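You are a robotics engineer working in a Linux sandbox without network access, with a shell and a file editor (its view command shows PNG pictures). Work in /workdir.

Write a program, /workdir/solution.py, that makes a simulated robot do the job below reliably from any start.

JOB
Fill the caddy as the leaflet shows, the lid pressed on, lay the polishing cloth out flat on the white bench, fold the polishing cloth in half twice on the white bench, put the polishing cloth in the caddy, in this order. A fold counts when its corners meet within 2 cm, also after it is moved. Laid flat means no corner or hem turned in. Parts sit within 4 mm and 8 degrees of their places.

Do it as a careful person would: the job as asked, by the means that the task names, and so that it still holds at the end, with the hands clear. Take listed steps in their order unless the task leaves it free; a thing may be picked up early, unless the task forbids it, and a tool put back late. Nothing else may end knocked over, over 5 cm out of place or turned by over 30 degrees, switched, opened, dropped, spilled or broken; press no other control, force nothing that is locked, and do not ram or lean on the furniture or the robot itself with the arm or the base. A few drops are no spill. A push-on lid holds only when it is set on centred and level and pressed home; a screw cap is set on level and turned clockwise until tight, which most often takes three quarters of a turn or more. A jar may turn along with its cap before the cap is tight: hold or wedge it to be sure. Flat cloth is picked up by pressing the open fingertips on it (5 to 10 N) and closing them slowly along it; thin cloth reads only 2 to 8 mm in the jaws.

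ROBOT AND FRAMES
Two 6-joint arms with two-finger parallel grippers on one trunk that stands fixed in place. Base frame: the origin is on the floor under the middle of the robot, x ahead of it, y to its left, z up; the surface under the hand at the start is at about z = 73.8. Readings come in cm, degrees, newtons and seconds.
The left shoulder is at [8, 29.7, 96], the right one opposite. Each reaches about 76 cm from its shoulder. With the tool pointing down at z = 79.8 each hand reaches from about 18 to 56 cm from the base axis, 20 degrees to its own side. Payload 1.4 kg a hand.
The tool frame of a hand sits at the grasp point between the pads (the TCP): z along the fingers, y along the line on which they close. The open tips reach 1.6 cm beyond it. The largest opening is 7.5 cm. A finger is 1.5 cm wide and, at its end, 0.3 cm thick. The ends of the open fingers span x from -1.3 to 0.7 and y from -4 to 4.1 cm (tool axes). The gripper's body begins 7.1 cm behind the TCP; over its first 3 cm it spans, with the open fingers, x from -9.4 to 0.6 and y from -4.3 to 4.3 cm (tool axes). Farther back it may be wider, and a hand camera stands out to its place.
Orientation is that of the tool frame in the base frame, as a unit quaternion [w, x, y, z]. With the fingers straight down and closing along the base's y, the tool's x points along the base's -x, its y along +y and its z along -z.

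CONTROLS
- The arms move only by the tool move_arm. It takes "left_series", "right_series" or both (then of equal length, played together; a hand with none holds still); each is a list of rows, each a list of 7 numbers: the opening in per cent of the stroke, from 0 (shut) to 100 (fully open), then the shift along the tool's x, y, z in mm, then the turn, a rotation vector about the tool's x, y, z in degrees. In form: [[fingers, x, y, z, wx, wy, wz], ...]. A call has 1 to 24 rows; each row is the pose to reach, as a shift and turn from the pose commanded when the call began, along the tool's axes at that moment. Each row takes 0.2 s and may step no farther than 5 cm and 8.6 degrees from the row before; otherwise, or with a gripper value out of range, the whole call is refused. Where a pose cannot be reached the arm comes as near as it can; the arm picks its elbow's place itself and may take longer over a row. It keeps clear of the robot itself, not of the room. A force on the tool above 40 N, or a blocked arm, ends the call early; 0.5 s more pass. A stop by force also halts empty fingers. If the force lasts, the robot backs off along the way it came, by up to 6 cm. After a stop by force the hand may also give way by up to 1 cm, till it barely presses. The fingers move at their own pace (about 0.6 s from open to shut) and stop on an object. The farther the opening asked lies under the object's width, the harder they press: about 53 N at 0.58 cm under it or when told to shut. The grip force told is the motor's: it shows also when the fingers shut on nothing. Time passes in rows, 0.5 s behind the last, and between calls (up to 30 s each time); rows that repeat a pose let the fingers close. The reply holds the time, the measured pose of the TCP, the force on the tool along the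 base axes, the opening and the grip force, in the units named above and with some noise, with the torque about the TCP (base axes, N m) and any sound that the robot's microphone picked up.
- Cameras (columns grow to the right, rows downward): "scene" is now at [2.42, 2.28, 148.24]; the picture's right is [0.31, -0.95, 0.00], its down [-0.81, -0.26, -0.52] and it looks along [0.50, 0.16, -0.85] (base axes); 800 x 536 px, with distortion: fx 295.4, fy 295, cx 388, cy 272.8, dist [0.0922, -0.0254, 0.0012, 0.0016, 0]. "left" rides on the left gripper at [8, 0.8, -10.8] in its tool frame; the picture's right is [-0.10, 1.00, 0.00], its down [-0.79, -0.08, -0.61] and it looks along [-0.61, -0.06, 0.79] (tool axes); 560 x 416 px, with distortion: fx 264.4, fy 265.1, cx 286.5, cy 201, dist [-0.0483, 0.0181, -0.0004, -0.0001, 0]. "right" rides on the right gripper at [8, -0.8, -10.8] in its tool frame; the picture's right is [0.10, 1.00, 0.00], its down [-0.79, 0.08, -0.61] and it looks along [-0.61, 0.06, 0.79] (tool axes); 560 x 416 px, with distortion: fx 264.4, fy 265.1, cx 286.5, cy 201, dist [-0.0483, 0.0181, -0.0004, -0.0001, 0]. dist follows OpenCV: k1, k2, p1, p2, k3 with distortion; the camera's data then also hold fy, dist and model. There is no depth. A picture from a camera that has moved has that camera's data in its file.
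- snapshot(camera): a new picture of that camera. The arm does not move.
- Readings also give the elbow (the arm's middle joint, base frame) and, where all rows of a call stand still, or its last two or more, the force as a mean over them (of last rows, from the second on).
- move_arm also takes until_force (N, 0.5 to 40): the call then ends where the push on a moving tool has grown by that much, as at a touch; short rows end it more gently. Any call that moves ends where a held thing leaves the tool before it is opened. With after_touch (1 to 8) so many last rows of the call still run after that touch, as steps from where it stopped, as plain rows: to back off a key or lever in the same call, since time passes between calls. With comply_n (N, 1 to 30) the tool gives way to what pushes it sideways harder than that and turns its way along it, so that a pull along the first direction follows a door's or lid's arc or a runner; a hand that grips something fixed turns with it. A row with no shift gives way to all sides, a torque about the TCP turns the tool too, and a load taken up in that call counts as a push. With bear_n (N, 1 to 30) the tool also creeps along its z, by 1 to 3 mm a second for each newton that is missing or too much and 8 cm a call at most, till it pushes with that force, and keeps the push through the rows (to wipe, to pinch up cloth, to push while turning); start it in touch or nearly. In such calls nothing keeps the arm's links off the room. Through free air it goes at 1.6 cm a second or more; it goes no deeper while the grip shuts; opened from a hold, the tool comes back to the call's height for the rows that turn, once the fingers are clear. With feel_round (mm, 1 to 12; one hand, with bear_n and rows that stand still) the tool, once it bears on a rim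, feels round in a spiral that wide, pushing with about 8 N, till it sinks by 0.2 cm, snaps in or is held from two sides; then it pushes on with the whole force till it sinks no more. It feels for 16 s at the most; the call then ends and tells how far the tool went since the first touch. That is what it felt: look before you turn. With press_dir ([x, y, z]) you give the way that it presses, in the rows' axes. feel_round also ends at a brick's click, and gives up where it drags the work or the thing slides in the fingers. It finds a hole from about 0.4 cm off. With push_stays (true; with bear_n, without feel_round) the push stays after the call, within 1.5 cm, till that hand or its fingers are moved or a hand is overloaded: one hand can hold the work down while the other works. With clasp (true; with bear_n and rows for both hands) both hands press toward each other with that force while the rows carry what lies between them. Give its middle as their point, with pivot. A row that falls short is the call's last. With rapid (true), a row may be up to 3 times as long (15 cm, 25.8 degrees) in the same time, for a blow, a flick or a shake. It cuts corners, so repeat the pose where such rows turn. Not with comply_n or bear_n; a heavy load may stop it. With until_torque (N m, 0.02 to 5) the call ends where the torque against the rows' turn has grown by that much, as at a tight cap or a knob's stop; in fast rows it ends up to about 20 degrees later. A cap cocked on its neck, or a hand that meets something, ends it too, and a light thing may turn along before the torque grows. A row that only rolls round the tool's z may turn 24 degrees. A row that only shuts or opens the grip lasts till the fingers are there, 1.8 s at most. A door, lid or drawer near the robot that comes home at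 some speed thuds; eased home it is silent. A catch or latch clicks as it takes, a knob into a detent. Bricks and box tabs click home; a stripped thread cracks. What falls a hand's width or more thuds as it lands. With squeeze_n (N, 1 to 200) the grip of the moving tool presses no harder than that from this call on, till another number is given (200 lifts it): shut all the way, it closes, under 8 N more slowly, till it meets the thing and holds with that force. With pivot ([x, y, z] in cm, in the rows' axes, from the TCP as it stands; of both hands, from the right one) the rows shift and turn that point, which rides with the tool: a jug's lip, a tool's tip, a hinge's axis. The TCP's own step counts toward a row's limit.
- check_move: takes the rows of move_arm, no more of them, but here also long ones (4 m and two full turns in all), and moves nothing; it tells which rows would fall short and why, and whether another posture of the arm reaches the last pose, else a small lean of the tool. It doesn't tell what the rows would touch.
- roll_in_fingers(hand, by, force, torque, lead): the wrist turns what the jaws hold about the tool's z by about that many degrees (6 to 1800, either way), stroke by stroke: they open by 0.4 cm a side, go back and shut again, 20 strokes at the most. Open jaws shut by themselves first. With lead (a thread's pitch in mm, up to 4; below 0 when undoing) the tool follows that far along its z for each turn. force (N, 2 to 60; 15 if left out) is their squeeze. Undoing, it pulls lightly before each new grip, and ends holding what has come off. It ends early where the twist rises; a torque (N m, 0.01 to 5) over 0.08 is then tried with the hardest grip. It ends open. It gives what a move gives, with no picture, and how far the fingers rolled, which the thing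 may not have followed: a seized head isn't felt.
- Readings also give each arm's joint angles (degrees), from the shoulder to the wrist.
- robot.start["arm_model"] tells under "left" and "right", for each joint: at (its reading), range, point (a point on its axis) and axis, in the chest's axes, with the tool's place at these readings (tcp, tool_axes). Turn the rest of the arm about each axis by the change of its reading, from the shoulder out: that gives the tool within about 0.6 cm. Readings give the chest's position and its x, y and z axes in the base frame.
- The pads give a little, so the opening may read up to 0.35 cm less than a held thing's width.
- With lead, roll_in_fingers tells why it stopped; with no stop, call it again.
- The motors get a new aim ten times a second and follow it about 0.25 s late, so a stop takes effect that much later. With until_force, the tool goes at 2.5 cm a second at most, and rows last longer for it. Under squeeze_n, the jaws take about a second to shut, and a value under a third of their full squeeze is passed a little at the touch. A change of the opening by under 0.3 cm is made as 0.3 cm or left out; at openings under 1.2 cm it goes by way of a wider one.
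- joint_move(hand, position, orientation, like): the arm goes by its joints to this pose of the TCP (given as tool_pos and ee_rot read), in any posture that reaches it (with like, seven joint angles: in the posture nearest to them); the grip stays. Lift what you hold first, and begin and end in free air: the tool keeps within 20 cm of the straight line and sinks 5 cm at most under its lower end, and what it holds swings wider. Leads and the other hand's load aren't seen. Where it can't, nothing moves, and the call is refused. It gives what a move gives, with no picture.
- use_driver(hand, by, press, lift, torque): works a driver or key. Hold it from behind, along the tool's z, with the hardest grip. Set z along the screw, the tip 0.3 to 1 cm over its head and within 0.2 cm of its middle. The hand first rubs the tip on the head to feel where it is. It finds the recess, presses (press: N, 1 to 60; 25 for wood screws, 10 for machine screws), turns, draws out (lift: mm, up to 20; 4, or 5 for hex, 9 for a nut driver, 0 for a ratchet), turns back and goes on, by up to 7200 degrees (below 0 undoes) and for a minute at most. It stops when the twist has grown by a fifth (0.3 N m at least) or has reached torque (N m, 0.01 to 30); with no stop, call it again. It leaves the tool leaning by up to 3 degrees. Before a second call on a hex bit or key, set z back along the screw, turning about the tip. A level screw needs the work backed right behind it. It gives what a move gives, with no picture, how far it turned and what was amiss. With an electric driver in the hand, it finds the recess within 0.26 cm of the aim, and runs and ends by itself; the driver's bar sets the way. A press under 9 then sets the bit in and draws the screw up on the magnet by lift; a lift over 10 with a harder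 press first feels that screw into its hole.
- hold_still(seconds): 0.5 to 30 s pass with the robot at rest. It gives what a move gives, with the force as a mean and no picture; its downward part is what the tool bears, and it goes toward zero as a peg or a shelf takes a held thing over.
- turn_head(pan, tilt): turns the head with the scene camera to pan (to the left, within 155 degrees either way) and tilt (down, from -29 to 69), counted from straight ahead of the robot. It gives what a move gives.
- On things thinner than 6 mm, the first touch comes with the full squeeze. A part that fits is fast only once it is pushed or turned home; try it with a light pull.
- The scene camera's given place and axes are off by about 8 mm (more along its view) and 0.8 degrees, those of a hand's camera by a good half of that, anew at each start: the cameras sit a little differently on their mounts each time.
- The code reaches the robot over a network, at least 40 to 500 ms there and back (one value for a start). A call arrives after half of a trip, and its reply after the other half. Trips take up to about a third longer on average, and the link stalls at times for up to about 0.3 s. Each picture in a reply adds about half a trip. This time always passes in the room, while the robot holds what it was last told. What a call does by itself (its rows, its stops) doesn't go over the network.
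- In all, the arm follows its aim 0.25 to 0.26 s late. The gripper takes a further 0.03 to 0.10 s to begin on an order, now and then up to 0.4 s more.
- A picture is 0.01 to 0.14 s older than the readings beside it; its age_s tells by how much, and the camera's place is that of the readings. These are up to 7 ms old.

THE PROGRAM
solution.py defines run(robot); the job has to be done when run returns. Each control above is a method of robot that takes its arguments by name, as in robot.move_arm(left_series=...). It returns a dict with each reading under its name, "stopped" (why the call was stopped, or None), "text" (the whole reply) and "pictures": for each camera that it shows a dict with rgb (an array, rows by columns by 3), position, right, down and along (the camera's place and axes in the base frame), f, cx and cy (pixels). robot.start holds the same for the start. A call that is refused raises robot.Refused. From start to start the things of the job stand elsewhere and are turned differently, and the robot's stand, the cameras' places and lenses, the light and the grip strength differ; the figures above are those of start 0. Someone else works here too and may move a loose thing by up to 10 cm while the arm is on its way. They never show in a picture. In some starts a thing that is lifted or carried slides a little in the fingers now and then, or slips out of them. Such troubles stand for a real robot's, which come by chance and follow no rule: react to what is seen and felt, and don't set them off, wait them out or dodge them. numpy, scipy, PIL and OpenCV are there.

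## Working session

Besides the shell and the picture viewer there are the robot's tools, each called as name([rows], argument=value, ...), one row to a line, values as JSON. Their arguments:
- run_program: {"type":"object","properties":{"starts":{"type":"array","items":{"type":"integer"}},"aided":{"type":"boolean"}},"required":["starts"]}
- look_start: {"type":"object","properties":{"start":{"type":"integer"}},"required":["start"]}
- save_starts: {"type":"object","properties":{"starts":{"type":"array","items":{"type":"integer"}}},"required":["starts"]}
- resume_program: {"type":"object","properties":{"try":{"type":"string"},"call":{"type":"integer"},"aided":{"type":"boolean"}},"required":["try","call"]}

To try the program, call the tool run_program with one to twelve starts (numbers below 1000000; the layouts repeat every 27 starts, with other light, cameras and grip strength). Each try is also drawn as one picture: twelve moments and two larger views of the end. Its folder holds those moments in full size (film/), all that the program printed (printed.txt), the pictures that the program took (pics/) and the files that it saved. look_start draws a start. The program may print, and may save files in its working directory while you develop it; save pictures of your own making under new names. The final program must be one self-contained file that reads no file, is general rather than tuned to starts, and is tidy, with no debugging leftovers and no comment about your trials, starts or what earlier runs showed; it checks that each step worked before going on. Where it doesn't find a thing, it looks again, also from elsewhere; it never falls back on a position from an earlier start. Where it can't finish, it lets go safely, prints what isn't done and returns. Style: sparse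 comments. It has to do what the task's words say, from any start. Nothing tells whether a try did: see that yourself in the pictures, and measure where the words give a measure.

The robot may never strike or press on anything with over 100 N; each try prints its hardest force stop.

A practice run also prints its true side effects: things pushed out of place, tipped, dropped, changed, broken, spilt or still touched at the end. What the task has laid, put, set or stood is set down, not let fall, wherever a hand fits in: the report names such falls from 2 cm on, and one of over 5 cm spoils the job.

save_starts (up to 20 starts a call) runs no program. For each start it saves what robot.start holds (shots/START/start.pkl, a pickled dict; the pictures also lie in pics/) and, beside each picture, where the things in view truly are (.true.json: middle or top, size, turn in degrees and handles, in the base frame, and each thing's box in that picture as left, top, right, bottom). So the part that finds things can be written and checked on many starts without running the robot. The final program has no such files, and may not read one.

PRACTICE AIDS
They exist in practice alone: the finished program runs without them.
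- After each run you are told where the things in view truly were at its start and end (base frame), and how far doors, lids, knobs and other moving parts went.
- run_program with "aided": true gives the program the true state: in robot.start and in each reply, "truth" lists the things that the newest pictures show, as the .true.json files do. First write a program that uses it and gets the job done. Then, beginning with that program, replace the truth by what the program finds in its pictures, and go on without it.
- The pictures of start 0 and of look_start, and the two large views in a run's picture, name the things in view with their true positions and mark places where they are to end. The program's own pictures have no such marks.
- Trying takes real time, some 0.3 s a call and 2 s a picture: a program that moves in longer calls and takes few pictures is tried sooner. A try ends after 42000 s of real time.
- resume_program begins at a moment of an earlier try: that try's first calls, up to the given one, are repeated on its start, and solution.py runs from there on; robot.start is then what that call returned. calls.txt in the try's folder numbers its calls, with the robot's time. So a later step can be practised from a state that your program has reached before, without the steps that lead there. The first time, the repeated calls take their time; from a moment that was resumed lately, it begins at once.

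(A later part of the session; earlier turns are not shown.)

```bash
cd /workdir && cat dev/body.py dev/world.py
```

```text
# ---------------------------------------------------------------- the robot's body

STROKE = 7.5
FINGER_OUTLINE = np.array([[0.77, 1.96, -4.86], [0.7, 0.67, -1.58], [0.64, 0.13, 1.55], [0.0, 0, 1.37],
                           [-0.65, 0, 1.26], [-2.12, 0, -0.54], [-4.02, 0, -3.57]])
FINGER_BODY = np.array([[x, y, z] for z, far, thick in (
    (1.4, -0.65, 0.3), (0.6, -1.25, 0.4), (-0.3, -2.0, 0.5), (-1.3, -2.6, 0.7), (-2.4, -3.3, 1.05),
    (-3.6, -4.05, 1.5), (-5.2, -5.1, 2.15), (-7.1, -6.2, 2.3))
    for x in np.linspace(0.72, far, 3 if z > -2 else 5) for y in (0, thick)])
FINGER_SLIDE = np.vstack([rectangle([-4.3, 0.3, z], [5.1, 2.2]) for z in (-6.8, -9.5)])
PALM = np.array([[x, y, z] for x in np.linspace(-9.4, 0.7, 6) for y in np.linspace(-4.3, 4.3, 5)
                 for z in (-6.9, -10.2) if z > -8 or abs(y) > 4])
SHELF = Box([23.5, 81, 4])
SHELF_AT = np.array([3.5, 0, 85.6])
BALL = unit([[a, b, c] for a in (-1, 0, 1) for b in (-1, 0, 1) for c in (-1, 0, 1) if a or b or c])


def both_fingers(points, gap):
    return [(points + [0, gap / 2, 0]) * [1, s, 1] for s in (1, -1)]


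def gripper_parts(gap):
    return both_fingers(FINGER_BODY, gap) + both_fingers(FINGER_SLIDE, gap) + [PALM]


def tip_drop(R, gap=0.0):
    """How far the lowest point of the fingers lies below the TCP."""
    return -(np.vstack(both_fingers(FINGER_OUTLINE[2:], gap)) @ R[2, :3]).min()


def limbs(hand, q):
    """Upper arm, elbow, forearm, wrist, motor, camera stalk and camera as (end, end, radius)."""
    T, (shoulder, elbow, fore, wrist) = chain(hand, q)
    bend = elbow + rot_z(q[0]) @ rot_y(q[1] + q[2] - 90) @ [5, 0, 5.5]
    motor, foot, lens = apply(T, [[-4.4, 0, -11], [-2, 0, -12.5], [8.6, 0.8 * SIDE[hand], -11.6]])
    return [(shoulder, elbow, 4.2), (elbow, bend, 5.4), (bend, fore, 4.6), (fore, wrist, 4.8),
            (wrist, motor, 3.4), (foot, lens, 0.8), (lens, lens, 1.6)]


def limb_balls(hand, q):
    a, b, radius = (np.array(v) for v in zip(*limbs(hand, q)))
    t = np.linspace(0, 1, 5)[:, None]
    return (a[:, None] + t * (b - a)[:, None]).reshape(-1, 3), np.repeat(radius, len(t))


class Trouble(Exception):
    pass


class Arms:
    """Drives the soft joints. Friction makes each trail its order by a slack, which is learnt on the way."""

    STIFFNESS = np.array([1.3, 1.25, 1.3, 0.37, 0.25, 0.25])

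    def __init__(self, robot):
        self.robot = robot
        self.q, self.heard = {}, []
        self.read(robot.start)
        self.order = dict(self.q)
        self.synced = dict.fromkeys(HANDS, False)
        self.way = {hand: np.zeros(6) for hand in HANDS}
        self.lag = {hand: np.c_[np.zeros(6), [0.26, 0.88, 0.56, 0.5, 0.48, 0.38]] for hand in HANDS}
        self.doubt = {hand: np.tile(np.diag([0.1, 0.02]), (6, 1, 1)) for hand in HANDS}
        self.grip = {hand: self.gap(hand) if self.state[hand + "_finger_force"] < 5 else 0.0 for hand in HANDS}

    def read(self, reply):
        if "left_tool_pos" in reply:
            self.state = reply
            for hand in HANDS:
                R = Rotation.from_quat(np.roll(reply[hand + "_ee_rot"], -1)).as_matrix()
                self.q[hand] = ik(hand, pose(R, reply[hand + "_tool_pos"]), False)
        if reply.get("heard"):
            self.heard.append(str(reply["heard"]))
        return reply

    def gap(self, hand):
        return self.state[hand + "_finger_gap"]

    def sync(self, hand):
        """Makes the commanded pose a known one; for a hand in free air."""
        if not self.synced[hand]:
            q = self.q[hand]
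            T = fk(hand, q)
            try:
                reply = self.robot.joint_move(hand=hand, position=T[:3, 3].tolist(),
                                              orientation=np.roll(Rotation.from_matrix(T[:3, :3]).as_quat(), 1).tolist())
            except self.robot.Refused:
                return
            self.read(reply)
            self.order[hand], self.way[hand], self.synced[hand] = q, np.zeros(6), not reply["stopped"]
            self.lag[hand][:, 0] = 0

    def play(self, orders, **options):
        """Plays each hand's (joint orders, opening) rows together. Gives why they ended early, if so."""
        rows = {hand: [(self.order[hand], self.grip[hand])] for hand in orders}
        for k in range(max(map(len, orders.values()))):
            goal = {hand: series[min(k, len(series) - 1)] for hand, series in orders.items()}
            steps = [untwist(inv(fk(hand, rows[hand][-1][0])) @ fk(hand, goal[hand][0])) for hand in orders]
            count = int(max(max(norm(d[:3]) / 4.5, norm(d[3:]) / 8.0) for d in steps)) + 1
            for hand, (q, grip) in goal.items():
                rows[hand] += [(between, grip) for between in np.linspace(rows[hand][-1][0], q, count + 1)[1:]]
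        scale = np.repeat([10, 1], 3)
        for first in range(1, max(map(len, rows.values())), 24):
            series = {}
            for hand in orders:
                back = inv(fk(hand, self.order[hand]))
                part = rows[hand][first:first + 24]
                series[hand + "_series"] = [
                    np.r_[np.clip(100 * grip / STROKE, 0, 100), untwist(back @ fk(hand, q)) * scale].tolist()
                    for q, grip in part]
                self.order[hand], self.grip[hand] = part[-1]
            reply = self.read(self.robot.move_arm(**series, **options))
            why = reply["stopped"] or next((f"short: {v}" for k, v in reply.items() if "out of reach" in k), None)
            if why:
                for hand in orders:
                    self.order[hand], self.way[hand], self.synced[hand] = self.q[hand], np.zeros(6), False
                return why
        return None

    def follow(self, paths, free=True, **options):
        """Makes the joints themselves follow the rows; learns from where they end up if the hand is free."""
        orders, moved, start = {}, {}, dict(self.q)
        for hand, path in paths.items():
            at, (sag, slack) = self.q[hand], self.lag[hand].T
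            orders[hand], moved[hand] = [], np.zeros(6, bool)
            for q, grip in path:
                going = np.abs(q - at) > 0.04
                self.way[hand] = np.where(going, np.sign(q - at), self.way[hand])
                at = np.where(going, q, at)
                moved[hand] |= going
                orders[hand].append((at + sag + self.way[hand] * slack * np.where(moved[hand], 1, 0.7), grip))
        why = self.play(orders, **options)
        for hand, path in paths.items() if free and not why else []:
            miss, P = path[-1][0] - self.q[hand], self.doubt[hand]
            drift = 0.012 + min(0.003 * norm(self.q[hand] - start[hand]), 0.08) if self.synced[hand] else 1.0
            P += np.array([0.3, 1, 1, 1, 0.4, 0.4])[:, None, None] * np.diag([drift, 0.0003])
            H = np.c_[np.ones(6), self.way[hand]] * moved[hand][:, None]
            spread = (P @ H[..., None])[..., 0]
            gain = spread / ((spread * H).sum(1, keepdims=True) + 0.04)
            self.lag[hand] += gain * miss[:, None]
            P -= gain[..., None] * spread[:, None]
        dbg("follow", self, paths, why)
        return why

    def pushing(self, hand, q, force):
        """The orders with which the tool, held at q, pushes with this force."""
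        torque = np.degrees(jacobian(hand, q)[:3].T) @ force / 100
        sag, slack = self.lag[hand].T
        return q + sag + torque / self.STIFFNESS + slack * np.clip(torque / self.STIFFNESS, -1, 1) * 0.6


# ---------------------------------------------------------------- the things of the job

CADDY_TOP, CADDY_FLOOR = 3.0, 0.6
POCKET_ROW = 10.8
POCKET = {"tin": -7.2, "brush": -2.0, "flask": 2.5, "cork": 7.91}
TRAY_MIDDLE, TRAY_HALF = np.array([0.0, -4.0, CADDY_FLOOR]), 10.0
BENCH_HALF = np.array([34.8, 48.2])
LEAFLET_FACE = np.array([[0, -21, 0.2], [14.3, -21, 26.5], [14.3, 21, 26.5], [0, 21, 0.2]])
PARTS = ("tin", "lid", "brush", "flask", "cork")
SHAPES = {
    "bench": Wire([stroke(rectangle([0, 0, 0], BENCH_HALF), 1.0, True),
                   stroke(rectangle([0, 0, -3], BENCH_HALF)[[0, 3]], 2.0)]),
    "leaflet": Wire([stroke(LEAFLET_FACE, 1.0, True)]),
    "caddy": Box([21.4, 29.4, CADDY_TOP], "wood", 0.8, [
        ring([POCKET["tin"], POCKET_ROW, CADDY_TOP], 2.8, 48),
        ring([POCKET["brush"], POCKET_ROW, CADDY_TOP], 0.99, 28),
        ring([POCKET["flask"], POCKET_ROW, CADDY_TOP], 1.7, 36),
        stroke(rectangle([POCKET["cork"], POCKET_ROW, CADDY_TOP], [1.95, 2.65]), 0.4, True),
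        stroke(rectangle([0, TRAY_MIDDLE[1], CADDY_TOP], [TRAY_HALF] * 2), 1.0, True)]),
    "stand": Box([5.0, 5.0, 2.4], "olive", top=[ring([0, 0, 2.4], 1.05, 16)]),
    "tin": Lathe([(2.68, 0), (2.7, 0.45), (2.7, 3.1), (2.68, 4.32)], [1, 2, 3], "- green - yellow"),
    "lid": Lathe([(2.94, 0), (2.94, 0.95), (2.84, 1.08)], [0, 2], "green - green"),
    "brush": Lathe([(0.85, 0), (0.85, 4.4), (1.02, 5.8), (1.12, 5.85), (1.16, 7.9), (1.5, 10.7), (1.0, 11)],
                   [0, 2], "red red - - bristle - bristle"),
    "flask": Lathe([(1.55, 0), (1.57, 2.5), (1.57, 5.1), (1.55, 5.7), (0.95, 6.9), (1.0, 6.95), (1.0, 8.3)],
                   [0, 1, 2, 6], "brown pale - brown - black black"),
    "cork": Box([3.5, 4.9, 4.75], "wood"),
}


class World:
    """Kalman filter over the cameras' and joints' errors and the places of the things."""

    PLAY = np.array([0.14, 0.14, 0.2, 0.25, 0.2, 0.2])

    def __init__(self, mounts):
        self.mounts = mounts
        self.x, self.P, self.slot = np.zeros(0), np.zeros((0, 0)), {}
        self.rest, self.on, self.q = {}, {}, {}
        self.seen_from = {hand: np.zeros(6) for hand in HANDS}
        self.reset("head", np.zeros(6), [0.5, 0.5, 0.8, 0.55, 0.55, 0.55])
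        for hand in HANDS:
            self.reset((hand, "joints"), np.zeros(6), [0.9, 1.3, 1.6, 2.8, 2.2, 2.6])
            self.reset((hand, "play"), np.zeros(6), self.PLAY)
            self.reset((hand, "mount"), np.zeros(6), [0.3, 0.3, 0.5, 0.3, 0.3, 0.3])

    def reset(self, key, value, spread):
        if key not in self.slot:
            self.slot[key] = slice(len(self.x), len(self.x) + len(value))
            self.x, self.P = np.pad(self.x, (0, len(value))), np.pad(self.P, (0, len(value)))
        s = self.slot[key]
        self.x[s], self.P[s], self.P[:, s] = value, 0, 0
        self.loosen(key, spread)

    def loosen(self, key, spread):
        s = self.slot[key]
        self.P[s, s] += np.diag(np.square(spread))

    def put(self, name, T, spread=(0.6, 0.6, 0, 0, 0, 5), on=None):
        """Notes a thing at T; it rests on the bench, or goes with another thing or a hand."""
        self.on[name] = on
        self.rest[name] = inv(self.carrier(on, self.x)) @ T
        self.reset(name, np.zeros(6), spread)

    def forget(self, name):
        self.rest.pop(name, None)
        self.on.pop(name, None)

    def riders(self, carrier):
        return [name for name, on in self.on.items() if on == carrier]

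    @property
    def level(self):
        return self.x[self.slot["bench"]][3]

    def carrier(self, on, x):
        if on in HANDS:
            return self.tool(on, self.q[on], x)
        return self.place(on, x) if on else pose(p=UP * x[self.slot["bench"]][3])

    def place(self, name, x=None):
        x = self.x if x is None else x
        a = x[self.slot[name]]
        if name == "bench":
            return pose(rot_z(a[2]), a[[0, 1, 3]])
        rest = self.rest[name]
        return self.carrier(self.on[name], x) @ pose(rot_vec(a[3:]) @ rest[:3, :3], rest[:3, 3] + a[:3])

    def mount(self, hand, x=None):
        return self.mounts[hand] @ twist((self.x if x is None else x)[self.slot[hand, "mount"]])

    def kinship(self, hand, q):
        return np.exp(-(norm(q - self.seen_from[hand]) / 45) ** 2)

    def joint_error(self, hand, q, x=None):
        x = self.x if x is None else x
        return x[self.slot[hand, "joints"]] + self.kinship(hand, q) * x[self.slot[hand, "play"]]

    def tool(self, hand, q, x=None):
        return fk(hand, q + self.joint_error(hand, q, x))

    def arm_moved(self, hand, q):
        keep = self.kinship(hand, q) * (0.85 if norm(q - self.seen_from[hand]) > 0.3 else 1)
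        s = self.slot[hand, "play"]
        self.x[s] *= keep
        self.P[s] *= keep
        self.P[:, s] *= keep
        self.loosen((hand, "play"), self.PLAY * np.sqrt(1 - keep ** 2))
        self.seen_from[hand] = q

    def camera(self, view, x=None):
        x = self.x if x is None else x
        if view.hand is None:
            return view.told @ twist(x[self.slot["head"]])
        return self.tool(view.hand, view.q, x) @ self.mount(view.hand, x)

    def keys_of(self, view):
        return ["head"] if view.hand is None else [(view.hand, k) for k in ("joints", "play", "mount")]

    def slope(self, measure, keys):
        H = np.zeros((len(measure(self.x)), len(self.x)))
        here = measure(self.x)
        for i in np.concatenate([np.arange(len(self.x))[self.slot[k]] for k in keys]):
            x = self.x.copy()
            x[i] += 0.01
            H[:, i] = (measure(x) - here) / 0.01
        return H

    def learn(self, miss, keys, noise):
        """Corrects the state so that miss(x) comes near zero; refuses what is too unlikely."""
        H = self.slope(miss, keys)
        S = H @ self.P @ H.T + np.diag(np.square(noise))
        r = miss(self.x)
        if r @ np.linalg.solve(S, r) > 20:
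            return False
        gain = self.P @ H.T @ np.linalg.inv(S)
        self.x, self.P = self.x - gain @ r, self.P - gain @ S @ gain.T
        return True

    def match(self, view, shape, relative, keys, need, noise, commit=True):
        """Fits the shape, seen at relative(x), and learns from it. Gives the share of edges found."""
        T0 = relative(self.x)
        back = inv(T0)
        H = self.slope(lambda x: untwist(back @ relative(x)), keys)
        L = np.linalg.cholesky(H @ self.P @ H.T + np.diag(np.square(noise)))
        fit = locate(view, shape, lambda y: T0 @ twist(L @ y), 6)
        if fit is None or fit.x @ fit.x > 36:
            return 0.0
        if commit and fit.support[0] >= need:
            gain = np.linalg.solve(L, H @ self.P).T
            self.x = self.x + gain @ fit.x
            self.P = self.P - gain @ (np.eye(6) - np.linalg.inv(np.eye(6) + fit.information / 3)) @ gain.T
            view.T = self.camera(view)
        return fit.support[0]

    def observe(self, view, name, need=0.5, commit=True):
        far = norm(self.place(name)[:3, 3] - view.T[:3, 3])
        on = self.on.get(name)
        lean = {"bench": 0.1, "caddy": 0.12, "leaflet": 1.5}.get(name, 0.2 if on else 0.6)
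        noise = [0.02 + (0.006 if name == "leaflet" else 0.0012) * far] * 3 + [lean] * 3
        shape = Sunk(SHAPES[name], CADDY_TOP - CADDY_FLOOR) if on == "caddy" and name in POCKET else SHAPES[name]
        keys = self.keys_of(view) + ["bench", name] + ["caddy"] * (on == "caddy")
        return self.match(view, shape, lambda x: inv(self.camera(view, x)) @ self.place(name, x),
                          keys, need, noise, commit)

    def observe_all(self, view):
        """Learns the camera's pose from all that stands on the bench together."""
        names = [name for name in self.on if self.on[name] not in HANDS and name != "leaflet"]
        back = inv(self.place("bench"))
        group = Group([(SHAPES[name], back @ self.place(name)) for name in names + ["bench"]])
        return self.match(view, group, lambda x: inv(self.camera(view, x)) @ self.place("bench", x),
                          self.keys_of(view) + ["bench"], 0.25, [0.35] * 3 + [0.4] * 3)

    def observe_fingers(self, view, gap):
        shape = Wire([stroke(P, 0.3) for P in both_fingers(FINGER_OUTLINE, gap)])
        return self.match(view, shape, lambda x: inv(self.mount(view.hand, x)), [(view.hand, "mount")],
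                          0.7, [0.04] * 3 + [0.3] * 3)
```

```bash
cd /workdir && cat dev/rig.py
```

```text
# ---------------------------------------------------------------- looking and moving

class Rig(Arms):
    """The arms and cameras in the room; poses here are true ones, as far as the pictures tell."""

    def __init__(self, robot):
        super().__init__(robot)
        views = {hand: View(robot.snapshot(camera=hand)["pictures"][hand]) for hand in HANDS}
        self.world = World({hand: inv(fk(hand, self.q[hand])) @ views[hand].told for hand in HANDS})
        self.world.q = self.q
        self.white = {}
        self.heap = np.zeros((0, 3))
        self.fingers_seen = {}
        for hand, view in views.items():
            view.hand, view.q = hand, self.q[hand]
            self.fingers_seen[hand] = self.gap(hand) > 7 and self.world.observe_fingers(view, self.gap(hand)) > 0.7

    @property
    def bench(self):
        return self.world.place("bench")

    def tool(self, hand):
        return self.world.tool(hand, self.q[hand])

    def solve(self, hand, T, strict=True):
        q = ik(hand, T, strict)
        if q is None:
            return None
        q = q - self.world.joint_error(hand, q)
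        if strict and ((q < JOINT_MIN) | (q > JOINT_MAX)).any():
            return None
        return np.clip(q, JOINT_MIN, JOINT_MAX)

    def look(self, hand=None):
        camera = hand or "scene"
        view = View(self.robot.snapshot(camera=camera)["pictures"][camera])
        view.hand = hand
        if hand:
            view.q = self.q[hand]
            self.world.arm_moved(hand, view.q)
            if not self.fingers_seen[hand] and self.gap(hand) > 4 and not self.world.riders(hand):
                self.fingers_seen[hand] = self.world.observe_fingers(view, self.gap(hand)) > 0.7
        view.T = self.world.camera(view)
        back = inv(view.T)
        hidden = view.hull(apply(back, SHELF.corners + SHELF_AT), 3) & (hand is None)
        for other in HANDS:
            for points in gripper_parts(self.gap(other)):
                hidden |= view.hull(apply(back @ self.tool(other), points), 4)
            q = self.q[other] + self.world.joint_error(other, self.q[other])
            for a, b, radius in limbs(other, q) if other != hand else []:
                hidden |= view.hull(apply(back, np.vstack([a + BALL * (radius + 0.7), b + BALL * (radius + 0.7)])), 3)
        view.clear = ~hidden
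        if "bench" in self.world.slot:
            self.balance(view)
        dbg("look", self, view)
        return view

    def balance(self, view):
        white, weight = bench_white(view, self.bench, ~self.cover(view, "bench"))
        total, sum_ = self.white.get(view.hand, (1e-3, 1e-3 * np.percentile(view.smooth, 70, axis=(0, 1))))
        self.white[view.hand] = total, sum_ = total + weight, sum_ + weight * white
        view.white = sum_ / total

    def cover(self, view, name):
        """The pixels in which other things stand before this one."""
        def far(thing):
            return norm(self.world.place(thing)[:2, 3] - view.T[:2, 3])

        mask = np.zeros_like(view.clear)
        for other, on in self.world.on.items():
            if other in (name, "leaflet", self.world.on.get(name)) or self.world.on.get(name) in HANDS:
                continue
            if name in ("bench", "caddy") or on in HANDS or far(other) < far(name) - 1:
                mask |= view.hull(apply(inv(view.T) @ self.world.place(other), SHAPES[other].corners), 2)
        return mask

    def observe(self, view, name, need=0.5, commit=True):
        clear = view.clear
        edge_maps(view)
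        view.clear = clear & ~self.cover(view, name)
        support = self.world.observe(view, name, need, commit)
        dbg("observe", self, view, name, support)
        view.clear = clear
        return support

    def in_sight(self, view, name):
        px = view.project(apply(self.world.place(name), np.vstack([P for _, P, _ in SHAPES[name].skin()])))
        return (view.shows(px) * (sample(np.float32(self.cover(view, name)), px) < 0.5)).mean()

    def distance(self, points, skip=(), low=0.0):
        """From points to the walls and to whatever stands on the bench."""
        local = apply(inv(self.bench), points)
        room = np.minimum(BENCH_HALF[0] - local[..., 0], BENCH_HALF[1] - local[..., 1]) - 1.5
        beside = local[..., 1] + BENCH_HALF[1]
        room = np.minimum(room, np.maximum(beside + 1, local[..., 2] - 4))
        room = np.minimum(room, np.maximum(beside + 12, local[..., 2] - 19))
        for name in self.world.on:
            if name in skip or self.world.on[name] in HANDS:
                continue
            local = apply(inv(self.world.place(name)), points)
            if name == "leaflet":
                top = LEAFLET_FACE[2]
                before = local @ unit([-top[2], 0, top[0]])
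                room = np.minimum(room, np.max([before, np.abs(local[..., 1]) - top[1], local[..., 2] - top[2]], 0) - 1)
            else:
                local[..., 2] += low * (name == "caddy")
                near = (local[..., 2] ** 2 < 400) & (norm(local[..., :2]) < SHAPES[name].radius + 8)
                room[near] = np.minimum(room[near], SHAPES[name].distance(local[near]))
        if len(self.heap) and "cloth" not in skip:
            room = np.minimum(room, spatial.cKDTree(self.heap).query(points, distance_upper_bound=11)[0] - 2.5)
        return np.minimum(room, 8)

    def room(self, hand, qs, gap, load=None, skip=(), partner=None):
        """The least free space round the arm and its load, for each set of joint readings."""
        qs = [q + self.world.joint_error(hand, q) for q in qs]
        local = np.vstack(gripper_parts(gap))
        grounded = local[:, 2] > -2
        if load is not None:
            local, grounded = np.vstack([local, load]), np.r_[grounded, np.ones(len(load), bool)]
        balls = [limb_balls(hand, q) for q in qs]
        points = np.array([np.vstack([b, apply(fk(hand, q), local)]) for q, (b, _) in zip(qs, balls)])
        radii = np.r_[balls[0][1], np.zeros(len(local))]
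        low = 1.3 * np.r_[0 * balls[0][1], grounded]
        room = (np.minimum(self.distance(points, skip, low), points[..., 2] - self.world.level + low) - radii).min(1)
        outer, size = points[:, 15:], radii[15:]
        own = np.minimum(SHELF.distance(outer - SHELF_AT), norm(outer - arm_root(hand) + UP * 2) - 6) - size - 1.5
        room = np.minimum(room, own.min(1))
        room = np.minimum(room, (norm(points[..., :2] - [-2, 0]) - radii).min(1) - 6)
        other = OTHER[hand]
        if other not in skip:
            for k, q in enumerate([self.q[other]] * len(qs) if partner is None else partner):
                centres, sizes = limb_balls(other, q)
                jaws = apply(fk(other, q), np.vstack(gripper_parts(self.gap(other)))[::3])
                apart = spatial.distance.cdist(points[k], np.vstack([centres, jaws])) - np.r_[sizes, np.ones(len(jaws))]
                room[k] = min(room[k], (apart.min(1) - radii).min() - 1)
        return room

    def load(self, hand):
        for name in self.world.riders(hand):
            return apply(inv(self.tool(hand)) @ self.world.place(name), SHAPES[name].corners)
        return None

    def line(self, hand, goal, step=2.0, start=None, ease=True):
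        """Joint readings along a straight way."""
        start = self.tool(hand) if start is None else start
        d = untwist(inv(start) @ goal)
        length = max(norm(d[:3]) / step, norm(d[3:]) / (2.2 * step), 0.01)
        t = np.linspace(0, 1, int(np.ceil(length)) + 1)[1:]
        if ease:
            t = np.r_[t[:-1], 1 - 0.25 * t[0], 1]
        return [self.solve(hand, blend(start, goal, k), False) for k in t]

    def go(self, hand, qs, grip=None, **options):
        grip = self.grip[hand] if grip is None else grip
        return self.follow({hand: [(q, grip) for q in qs]}, **options)

    def glide(self, hand, goal, step=1.5, grip=None, **options):
        return self.go(hand, self.line(hand, goal, step), grip, **options)

    def jaws(self, hand, grip, rows=2, **options):
        return self.play({hand: [(self.order[hand], grip)] * rows}, **options)

    def route(self, hand, goal, gap, load=None, skip=()):
        """A way by the joints to the goal, as low as it can be with room to spare."""
        ends = [self.q[hand], goal]
        poses = [self.world.tool(hand, q) for q in ends]
        tight = self.room(hand, ends, gap, load, skip)
        best = (-np.inf, None)
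        for height, draw_in in ((0, 0), (8, 0), (12, 0), (16, 0), (20, 0), (25, 0), (25, 0.3), (34, 0.3)):
            sides = []
            for q, T in zip(ends, poses):
                up = shifted(T, UP * max(0, self.world.level + height - T[2, 3]))
                sides.append([q] + self.line(hand, up, 1.5, T, False))
            a, b = sides[0][-1], sides[1][-1]
            t = np.linspace(0, 1, int(np.abs(b - a).max() / 2) + 2)[1:-1, None]
            middle = a + t * (b - a) + np.sin(np.pi * t) * draw_in * np.array([0, -110, 60, 0, 0, 0])
            way = np.clip(np.vstack([sides[0], middle, sides[1][::-1]]), JOINT_MIN, JOINT_MAX)
            tips = np.array([fk(hand, q)[:3, 3] for q in way])
            allowed = np.min([tight[k] + 0.15 * norm(tips - tips[-k]) - 0.3 for k in (0, 1)], 0)
            spare = (self.room(hand, way, gap, load, skip) - np.minimum(allowed, 1.8)).min()
            if spare > best[0]:
                best = (spare, way)
            if spare > 0:
                break
        dbg("route", self, hand, height, best[0], tight)
        if best[0] < -1.6:
            raise Trouble(f"the {hand} arm has no free way")
        return thinned(hand, best[1])

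    def travel(self, hand, goal, grip=None, load=None, skip=()):
        """Takes a hand to a pose, or to joint readings, round whatever is in its way."""
        goal = goal if goal.ndim == 1 else self.solve(hand, goal, False)
        load = self.load(hand) if load is None else load
        for _ in range(4):
            why = self.go(hand, self.route(hand, goal, max(self.gap(hand), grip or 0), load, skip), grip)
            if not why and not self.synced[hand] and self.room(hand, [self.q[hand]], self.gap(hand), load)[0] > 1.5:
                self.sync(hand)
            if not why or not why.startswith("short"):
                return why
            # Held off by the robot's own body: lifting the wrist frees the camera.
            self.go(hand, [np.clip(self.q[hand] - [0, 0, 0, 24, 0, 0], JOINT_MIN - 2, JOINT_MAX)])
        return why

    def hides(self, hand, q, watch):
        """The share of the watched points that the arm hides from the head."""
        eye = np.array([2.0, 0.0, 148.0])
        centres, radii = limb_balls(hand, q)
        centres = np.vstack([centres, apply(fk(hand, q), [[-3, 0, -6], [0, 0, -1]])]) - eye
        aside = norm(np.cross(unit(watch - eye)[:, None], centres)) - np.r_[radii, 7, 5]
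        return (aside.min(1) < 2.5).mean()

    def park(self, hands=HANDS, watch=None):
        """Draws arms back to where they hide least of the bench, or of the watched points."""
        if watch is None:
            watch = plane_grid(self.bench @ pose(p=[-13, 0, 0]), (20, 45), 5).reshape(-1, 3)
        for hand in hands:
            qs = [np.array([heading(self.bench[:3, 0]) + SIDE[hand] * turn, *bend, 0, 0])
                  for turn in (-25, -10, 5, 25, 50) for bend in ((-48, 100, 80), (-45, 130, 50), (15, 85, 55))]
            qs = [q for q in qs if abs(q[0]) < JOINT_MAX[0]]
            room = self.room(hand, qs, STROKE, skip=[OTHER[hand]])
            cost = [20 * self.hides(hand, q, watch) + max(0, 5 - free) + 0.004 * np.abs(q - self.q[hand]).max()
                    + 0.5 * (q[1] > 0) for q, free in zip(qs, room)]
            goal = qs[np.argmin(cost)]
            if np.abs(goal - self.q[hand]).max() > 5:
                self.travel(hand, goal)


def thinned(hand, way):
    """As few of the joint readings as make rows of a good length, with a soft end."""
    kept, last = [], fk(hand, way[0])
    for q, following in zip(way[1:], way[2:]):
        d = untwist(inv(last) @ fk(hand, following))
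        if norm(d[:3]) > 3.8 or norm(d[3:]) > 7.5:
            kept.append(q)
            last = fk(hand, q)
    before = kept[-1] if kept else way[0]
    return kept + [0.25 * before + 0.75 * way[-1], way[-1]]
```

```bash
cd /workdir && cat dev/parts.py
```

```text
# ---------------------------------------------------------------- filling the caddy

PAD = np.array([0.0, 0.0, 0.9])
TIPS_AT = {"tin": 2.85, "lid": 0.22, "brush": 8.3, "flask": 3.5, "cork": 2.95}
LID_SEAT = 3.5
TILTS = (-24, -12, 0, 12, 24, 34, 42, 49)
SURE = {"caddy": 0.7, "tin": 0.55, "lid": 0.62, "brush": 0.52, "flask": 0.52, "cork": 0.68, "stand": 0.68}


class Slip(Trouble):
    pass


class Grasp:
    """The tool's pose in a part's axes, and the part's width there."""

    def __init__(self, name, azimuth, tilt):
        shape, R = SHAPES[name], tool_axes(azimuth, tilt)
        self.azimuth, self.tilt = azimuth, tilt
        self.T = pose(R, np.r_[-(R @ PAD)[:2], TIPS_AT[name] + tip_drop(R)])
        self.width = 2 * (np.abs(R[:2, 1]) @ shape.half[:2] if isinstance(shape, Box) else shape.radius)
        self.opening = min(self.width + 2.0, STROKE)


class Packer(Rig):
    def find_room(self):
        """Draws the arms in, then finds the bench and the leaflet."""
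        pan, tilt = self.state["head pan, tilt"]
        for _ in range(4):
            tucked = {hand: np.array([pan + 5 * SIDE[hand], -48, 100, 80, 0, 0]) for hand in HANDS}
            ways = {}
            for hand in HANDS:
                T = self.tool(hand)
                rise = self.line(hand, shifted(T, UP * max(0, 96 - T[2, 3])), 3, ease=False)
                ways[hand] = [(q, self.grip[hand]) for q in thinned(hand, rise + list(np.linspace(rise[-1], tucked[hand], 60)))]
            if not self.follow(ways):
                break
            self.follow({hand: [(self.q[hand] - [0, 0, 0, 24, 0, 0], self.grip[hand])] for hand in HANDS})
        for hand in HANDS:
            self.sync(hand)
        for turn in (0, -12, 12, 0):
            if turn or "bench" in self.world.slot:
                self.read(self.robot.turn_head(pan=pan + turn, tilt=tilt))
            view = self.look()
            level = 74.0
            self.world.reset("bench", find_bench(view, level) + [level], [1.5, 1.5, 1.5, 1.0])
            if self.observe(view, "bench", 0.6) >= 0.6:
                break
        else:
            raise Trouble("the bench wasn't found")
        self.balance(view)
        score, T = find_leaflet(view, self.bench)
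        if score > 0.35:
            self.world.put("leaflet", T)
        self.survey()

    def calibrate(self, hand):
        """Learns where a hand truly is by looking at the things that the head has seen."""
        self.park([OTHER[hand]])
        things = [self.world.place(name)[:3, 3] for name in self.world.riders(None) if name != "leaflet"]
        middle, count = np.mean(things, 0), 0
        for aside, far in ((0, 32), (-14, 28), (10, 28), (0, 40), (-20, 40)):
            if self.peer(hand, middle + self.bench[:3, 1] * aside, far):
                view = self.look(hand)
                support = self.world.observe_all(view)
                dbg("calibrate", self, hand, support, self.world.joint_error(hand, self.q[hand]))
                if support >= 0.25:
                    count += 1
                    for name in ["bench"] + self.world.riders(None):
                        if name == "bench" or (name != "leaflet" and self.in_sight(view, name) > 0.5):
                            self.observe(view, name, 0.6)
            if count == 2:
                return

    def track(self, view, name):
        """Finds a thing on the bench afresh; forgets it if its place shows empty."""
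        world = self.world
        taken = [(other, world.place(other)) for other in world.riders(None)
                 if other == "caddy" != name or (name, other) == ("stand", "cork")]
        score, T = find_thing(view, name, self.bench, taken)
        if name in PARTS and name != "lid" and score < 0.74:
            lying = find_thing(view, name, self.bench, taken, True)
            score, T = lying if lying[0] > score + 0.08 else (score, T)
        dbg("track", self, view, name, score, T)
        if score < SURE[name]:
            if name in world.on and self.in_sight(view, name) > 0.7:
                world.forget(name)
            return False
        upright = T[2, 2] > 0.9
        spin = 0.0 if upright and isinstance(SHAPES[name], Lathe) else 4.0
        same = name in world.on and world.on[name] is None
        if same:
            d = untwist(inv(world.place(name)) @ T)
            period = {"cork": 180, "stand": 90}.get(name, 360)
            same = norm(d[:3]) < 1.5 and abs(wrap(norm(d[3:]), period)) < 12
        if same:
            world.loosen(name, [0.12, 0.12, 0, 0, 0, spin / 6])
        else:
            world.put(name, T if spin else pose(p=T[:3, 3]), [1.0, 1.0, 0, 0, 0, spin])
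        if self.observe(view, name) < 0.5 and same:
            world.put(name, T if spin else pose(p=T[:3, 3]), [1.0, 1.0, 0, 0, 0, spin])
            self.observe(view, name)
        return True

    def survey(self, wanted=("caddy",)):
        """Looks over the bench with the head; for what is missing, from other places too."""
        self.park()
        view = self.look()
        self.scan(view)
        self.heap = heap_points(view, self.bench, ~self.cover(view, "bench"))
        for hand, aside in (("right", -22), ("left", 18), ("right", 0), ("left", 0), ("right", -36)):
            if all(name in self.world.on for name in wanted):
                return
            self.park([OTHER[hand]])
            if self.peer(hand, apply(self.bench, [-16, aside, 0])):
                self.scan(self.look(hand), [name for name in wanted if name not in self.world.on])
        for name in wanted:
            if name not in self.world.on:
                raise Trouble(f"the {name} wasn't found")

    def scan(self, view, names=("caddy",) + PARTS + ("stand",)):
        for name in names:
            if self.world.on.get(name) is None:
                self.track(view, name)

    def peer(self, hand, point, far=30.0):
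        """Points a hand's camera at a spot."""
        qs, cost = [], []
        ahead = heading(point - arm_root(hand))
        for tilt in (-30, -15, 0, 15):
            for turn in (-50, -25, 0, 25, 50):
                R = tool_axes(ahead + turn, tilt)
                q = self.solve(hand, pose(R, point - R @ apply(self.world.mount(hand), [0, -0.25 * far, far])))
                if q is not None:
                    qs.append(q)
                    cost.append(abs(tilt + 15) + 0.4 * abs(turn))
        cost = np.array(cost) + 1e3 * (self.room(hand, qs, STROKE) < 2) if qs else [1e3]
        return np.min(cost) < 1e3 and not self.travel(hand, qs[np.argmin(cost)], STROKE)

    # Planning

    def seat(self, name, turn=0.0):
        """Where a part belongs, turned about its axis."""
        if name == "lid":
            return self.world.place("tin") @ pose(rot_z(turn), UP * LID_SEAT)
        return self.world.place("caddy") @ pose(rot_z(turn), [POCKET[name], POCKET_ROW, CADDY_FLOOR])

    def holds(self, name, T, tilts, taking):
        """How good each (hand, tilt, azimuth) is for taking or leaving the part at T."""
        shape, found = SHAPES[name], {}
        for hand in HANDS:
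            trials = {}
            for tilt in tilts:
                for azimuth in range(0, 360, 90 if isinstance(shape, Box) else 10):
                    grasp = Grasp(name, azimuth, tilt)
                    tool = T @ grasp.T
                    if abs(tool[2, 1]) > 0.1 or tool[2, 2] > -0.4:
                        continue
                    qs = [self.solve(hand, shifted(tool, UP * z)) for z in (-0.5, 4.0)]
                    if qs[0] is not None and qs[1] is not None:
                        gap = round(grasp.opening if taking else grasp.width + 0.7, 1)
                        trials.setdefault(gap, []).append((tilt, azimuth, self.solve(hand, tool, False), qs[1]))
            for gap, entries in trials.items():
                skip = [name, OTHER[hand]] + ["tin"] * (name == "lid" and not taking)
                low, high = (self.room(hand, [e[k] for e in entries], gap, skip=skip) for k in (2, 3))
                for (tilt, azimuth, q, above), room in zip(entries, np.minimum(low, high)):
                    slack = np.min([np.minimum(v - JOINT_MIN, JOINT_MAX - v) for v in (q, above)])
                    if room > 0.25:
                        found[hand, tilt, azimuth] = (-3 * max(0, 1.5 - room) ** 2 - 0.03 * max(0, 10 - slack) ** 2
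                                                      - (tilt / 45) ** 2 - (q[4] / 90) ** 2 - (q[5] / 130) ** 2)
        return found

    def transfer(self, name, takes, leaves):
        """The best way to take and leave with one grasp: (score, hand, grasp, turn at the end)."""
        period = 180 if isinstance(SHAPES[name], Box) else 1
        ends = {}
        for (hand, tilt, azimuth), score in leaves.items():
            key = (hand, tilt, azimuth % period)
            ends[key] = max(ends.get(key, (-np.inf, 0)), (score, azimuth))
        best = (-np.inf,)
        for (hand, tilt, azimuth), score in takes.items():
            end, final = ends.get((hand, tilt, azimuth % period), (-np.inf, 0))
            if score + end > best[0]:
                best = (score + end, hand, Grasp(name, azimuth, tilt), final - azimuth)
        return best

    def free_spots(self, name, count):
        spots = plane_grid(self.bench @ pose(p=[-15, -4, 0]), (13, 28), 2.0).reshape(-1, 3)
        free = np.minimum(*(self.distance(spots + UP * z, [name]) for z in (1, 4)))
        reach = np.max([np.abs(norm(spots[:, :2] - arm_root(hand)[:2]) - 38) for hand in HANDS], 0)
        chosen = []
        for k in np.argsort(0.2 * reach - free):
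            if free[k] > SHAPES[name].radius + 1.5 and all(norm(spots[k] - other) > 9 for other in chosen):
                chosen.append(spots[k])
        return chosen[:count]

    def plan(self, name):
        """The next move of a part: (hand, grasp, turn, bench pose or None for its seat)."""
        T = self.world.place(name)
        tilts = TILTS if T[2, 2] > 0.9 else (-62, -54, -46, 54, 60, 66)
        takes = self.holds(name, T, tilts, True)
        leaves = self.holds(name, self.seat(name), TILTS, False)
        best = self.transfer(name, takes, leaves) + (None,)
        if best[0] < -5:
            for spot in self.free_spots(name, 7):
                for turn in range(0, 180, 30) if isinstance(SHAPES[name], Box) else [0]:
                    relay = pose(rot_z(turn), spot)
                    first = self.transfer(name, takes, self.holds(name, relay, tilts, False))
                    if first[0] - 2 > best[0]:
                        score = first[0] - 2 + max(self.transfer(name, self.holds(name, relay, TILTS, True), leaves)[0], -40)
                        best = max(best, (score, *first[1:], relay), key=lambda option: option[0])
        dbg("plan", self, name, best, len(takes), len(leaves))
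        if not np.isfinite(best[0]) or not leaves:
            raise Trouble(f"no hand can bring the {name} to its place")
        return best[1:]

    # Handling

    def sight(self, hand, name):
        """Looks at a loose part from close by. False if it isn't where it was thought to be."""
        view = self.look(hand)
        before = self.world.place(name)
        self.world.loosen(name, [0.15, 0.15, 0, 0, 0, 1.0 * (isinstance(SHAPES[name], Box) or before[2, 2] < 0.9)])
        for other in self.world.riders(None):
            if other in ("leaflet", name) or self.in_sight(view, other) < 0.6:
                continue
            if norm(self.world.place(other)[:3, 3] - before[:3, 3]) < 14 + SHAPES[other].radius:
                if self.observe(view, other) < 0.35:
                    self.track(view, other)
        if self.observe(view, name) < 0.5 and not self.track(view, name):
            return False
        d = untwist(inv(before) @ self.world.place(name))
        return norm(d[:3]) < 2.5 and norm(d[3:]) < 15

    def pick(self, hand, name, grasp):
        world = self.world

        def goal(over):
            T = world.place(name) @ grasp.T
            T = shifted(T, UP * max(0, world.level + 0.2 + tip_drop(T) - T[2, 3]))
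            top = apply(world.place(name), SHAPES[name].corners)[:, 2].max()
            return T if over is None else shifted(T, UP * (top + over + tip_drop(T) - T[2, 3]))

        self.park([OTHER[hand]])
        if self.travel(hand, goal(3.5), grasp.opening) or not self.sight(hand, name):
            raise Slip(f"the {name} wasn't where it had been seen")
        for _ in range(3):
            if self.glide(hand, goal(1.0)) or not self.sight(hand, name):
                raise Slip(f"the {name} has moved")
            if norm((self.tool(hand) - goal(1.0))[:2, 3]) < 0.45:
                break
        if self.room(hand, [self.solve(hand, goal(None), False)], grasp.opening, skip=[name])[0] < 0:
            raise Slip(f"something stands in the way of the {name}")
        why = self.glide(hand, goal(None), 0.8, free=False)
        for _ in range(2):
            if not why and norm((self.tool(hand) - goal(None))[:3, 3] * [1, 1, 2 if name == "lid" else 1]) > 0.25:
                why = self.glide(hand, goal(None), 0.5, free=False)
        dbg("at", self, hand, "grasp", goal(None))
        if not why:
            self.jaws(hand, 0.0, 3, squeeze_n=200)
        if why or abs(self.gap(hand) - grasp.width + 0.25) > 0.7:
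            self.jaws(hand, grasp.opening)
            self.glide(hand, shifted(self.tool(hand), UP * 6))
            raise Slip(f"the {name} wasn't gripped")
        tool = self.tool(hand)
        T = world.place(name)
        middle = apply(inv(tool) @ T, UP * grasp.T[2, 3])
        boxy = isinstance(SHAPES[name], Box)
        self.doubt[hand][1:4, 0, 0] += 0.15
        world.put(name, shifted(T, -tool[:3, 1] * middle[1]), [0.25, 0.2, 0.15, 1.5, 1.5, 4.0 if boxy else 1.5], hand)
        self.glide(hand, shifted(tool, UP * 1.6), 0.8)
        self.see_held(self.look(hand), name)

    def see_held(self, view, name):
        hand, world = view.hand, self.world
        if self.gap(hand) > 1.0:
            for doubt in ([0.04, 0.02, 0.04, 0.2, 0.5, 0.2], [0.5, 0.1, 0.5, 1.5, 8, 1.5]):
                world.loosen(name, doubt)
                if self.observe(view, name, 0.55) >= 0.55:
                    return
        raise Slip(f"the {name} has slipped")

    def see_seat(self, view, name):
        world = self.world
        for doubt in ([0.02, 0.02, 0, 0, 0, 0.1], [0.7, 0.7, 0, 0, 0, 3]):
            world.loosen("caddy", doubt)
            if self.observe(view, "caddy", 0.5) >= 0.5:
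                if name == "lid":
                    self.observe(view, "tin", 0.6)
                return True
        return False

    def tool_for(self, hand, name, T):
        """The tool's pose that brings the held part to T; a round part keeps the jaws' own turn."""
        held = inv(self.tool(hand)) @ self.world.place(name)
        return T @ inv(held)

    def align(self, hand, name, turn, height):
        """Holds the part over its seat, by eye."""
        for attempt in range(7):
            why = self.glide(hand, self.tool_for(hand, name, shifted(self.seat(name, turn), UP * height)), 0.7)
            view = self.look(hand)
            self.see_held(view, name)
            if why or not self.see_seat(view, name):
                return False
            miss = untwist(inv(shifted(self.seat(name, turn), UP * height)) @ self.world.place(name))
            dbg("align", self, name, miss)
            if norm(miss[:3]) > 2.5:
                return False
            if norm(miss[:2]) < 0.07 + 0.012 * attempt and abs(miss[2]) < 0.3 and norm(miss[3:]) < 1.5:
                break
        return True

    def bring(self, hand, name, turn, height):
        """Carries the part to just over its seat, also if the caddy has been moved meanwhile."""
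        for _ in range(3):
            over = self.tool_for(hand, name, shifted(self.seat(name, turn), UP * (height + 1.8)))
            if self.solve(hand, over) is None:
                break
            self.travel(hand, over)
            view = self.look(hand)
            self.see_held(view, name)
            if self.see_seat(view, name) and self.align(hand, name, turn, height):
                return
            self.glide(hand, shifted(self.tool(hand), UP * 4))
            if not any(self.track(self.look(camera), "caddy") for camera in (None, hand)):
                break
        raise Slip(f"the place for the {name} wasn't reached")

    def lower(self, hand, name, T):
        """Lowers the held part toward T. Gives how far above it has stayed."""
        self.glide(hand, self.tool_for(hand, name, T), 0.4, free=False)
        return self.world.place(name)[2, 3] - T[2, 3]

    def insert(self, hand, name, turn):
        depth = CADDY_TOP - CADDY_FLOOR
        for attempt in range(5):
            self.bring(hand, name, turn, depth + 0.35)
            self.lower(hand, name, shifted(self.seat(name, turn), UP * (depth - 0.7)))
            view = self.look(hand)
            self.see_held(view, name)
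            self.see_seat(view, name)
            height = (inv(self.seat(name, turn)) @ self.world.place(name))[2, 3]
            dbg("align", self, name + " in", untwist(inv(self.seat(name, turn)) @ self.world.place(name)))
            if height < depth - 0.25:
                for push in (0.15, 0.6):
                    if self.lower(hand, name, shifted(self.seat(name, turn), -UP * push)) - push < 0.2:
                        break
                return self.release(hand, name, self.seat(name, turn), "caddy")
            self.glide(hand, shifted(self.tool(hand), UP * 1.0))
        raise Slip(f"the {name} didn't go into its pocket")

    def press(self, hand, forces):
        """Pushes straight down, harder and harder, till something snaps home."""
        q, self.heard = self.q[hand], []
        for force in forces:
            order = self.pushing(hand, q, -UP * force)
            why = self.play({hand: [(between, self.grip[hand]) for between in np.linspace(self.order[hand], order, 4)[1:]]})
            dbg("say", self, hand, f"press {force}")
            if why or self.snapped() or norm((fk(hand, q) - fk(hand, self.q[hand]))[:2, 3]) > 0.8:
                break
        q = self.q[hand]
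        self.play({hand: [(self.pushing(hand, q, -UP * share * force), self.grip[hand]) for share in (0.6, 0.25, 0)]})
        self.way[hand] = np.zeros(6)
        return self.snapped()

    def snapped(self):
        return any("snap" in sound or "click" in sound for sound in self.heard)

    def cap(self, hand, turn):
        """Sets the lid on the tin and presses it home, if need be with the shut fingertips."""
        self.bring(hand, "lid", turn, SHAPES["tin"].height - LID_SEAT + 0.3)
        self.lower(hand, "lid", shifted(self.seat("lid", turn), UP * 0.2))
        home = self.press(hand, (4, 10, 16, 22, 28))
        self.release(hand, "lid", self.seat("lid", turn), "caddy")
        if not home:
            R = self.tool(hand)[:3, :3]
            tips = FINGER_OUTLINE[2:] * [1, 0, 1] @ R.T
            over = pose(R, apply(self.seat("lid"), UP * SHAPES["lid"].height) - tips[np.argmin(tips[:, 2])])
            self.jaws(hand, 0.0)
            self.glide(hand, shifted(over, UP * 1.5))
            self.glide(hand, over, 0.5, free=False)
            home = self.press(hand, (8, 16, 24, 32))
            self.glide(hand, shifted(over, UP * 3.5))
            self.jaws(hand, STROKE)
        return home

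    def release(self, hand, name, T, on=None):
        boxy = isinstance(SHAPES[name], Box)
        self.jaws(hand, min(self.gap(hand) + 1.0, STROKE), 3)
        self.world.put(name, T, [0.1, 0.1, 0.05, 0.5, 0.5, 2.0 * boxy] if on else [0.4, 0.4, 0, 0, 0, 3.0 * boxy], on)
        self.doubt[hand][1:4, 0, 0] += 0.15
        tool = self.tool(hand)
        top = apply(T, SHAPES[name].corners)[:, 2].max()
        self.glide(hand, shifted(tool, UP * (top + 2.5 + tip_drop(tool) - tool[2, 3])), 1.0)

    def set_down(self, hand, name, T):
        self.travel(hand, self.tool_for(hand, name, shifted(T, UP * 2.0)))
        self.see_held(self.look(hand), name)
        self.lower(hand, name, shifted(T, UP * 0.7))
        for push in np.arange(0.1, 1.6, 0.35):
            if self.lower(hand, name, shifted(T, -UP * push)) > 0.3:
                break
        self.release(hand, name, T)

    def seated(self, hand, name):
        """Whether the part is seen to sit in its place."""
        view = self.look(hand)
        self.see_seat(view, None)
        self.world.loosen(name, [0.1, 0.1, 0.25, 2, 2, 0])
        support = self.observe(view, name)
        miss = inv(self.seat(name)) @ self.world.place(name)
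        dbg("align", self, name + " seated", untwist(miss))
        return support > 0.45 and norm(miss[:3, 3]) < 0.4 and miss[2, 2] > np.cos(np.radians(8))

    def unload(self, hand):
        """After a mishap: puts down what the hand may still hold."""
        for name in self.world.riders(hand):
            if self.gap(hand) > 1.0:
                tool, here = self.tool(hand), self.world.place(name)
                drop = here[2, 3] - apply(here, SHAPES[name].corners)[:, 2].min()
                spots = sorted(self.free_spots(name, 12), key=lambda spot: norm(spot - here[:3, 3]))
                for spot in spots:
                    turn = rot_z(heading(spot - arm_root(hand)) - heading(tool[:3, 3] - arm_root(hand)))
                    T = pose(turn @ here[:3, :3], spot + UP * drop)
                    q = self.solve(hand, self.tool_for(hand, name, T))
                    if q is not None and self.room(hand, [q], self.gap(hand) + 1)[0] > 0.3:
                        self.travel(hand, self.tool_for(hand, name, shifted(T, UP * 3)))
                        for push in np.arange(-2.0, 1.6, 0.5):
                            if self.lower(hand, name, shifted(T, -UP * push)) > 0.4:
                                break
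                        break
                self.release(hand, name, self.world.place(name))
            self.world.forget(name)

    def fit(self, name):
        """Brings one part to its place and sees that it sits there."""
        for _ in range(9):
            if name not in self.world.on:
                self.survey(("caddy", name))
            hand, grasp, turn, relay = self.plan(name)
            try:
                self.pick(hand, name, grasp)
                if relay is not None:
                    self.set_down(hand, name, relay @ pose(rot_z(turn)))
                    continue
                if name == "lid":
                    self.cap(hand, turn)
                else:
                    self.insert(hand, name, turn)
                if self.seated(hand, name):
                    return
                self.world.forget(name)
            except Slip as slip:
                dbg("slip", self, slip)
                self.unload(hand)
                self.survey(("caddy", name))
        raise Trouble(f"the {name} isn't in its place")
```

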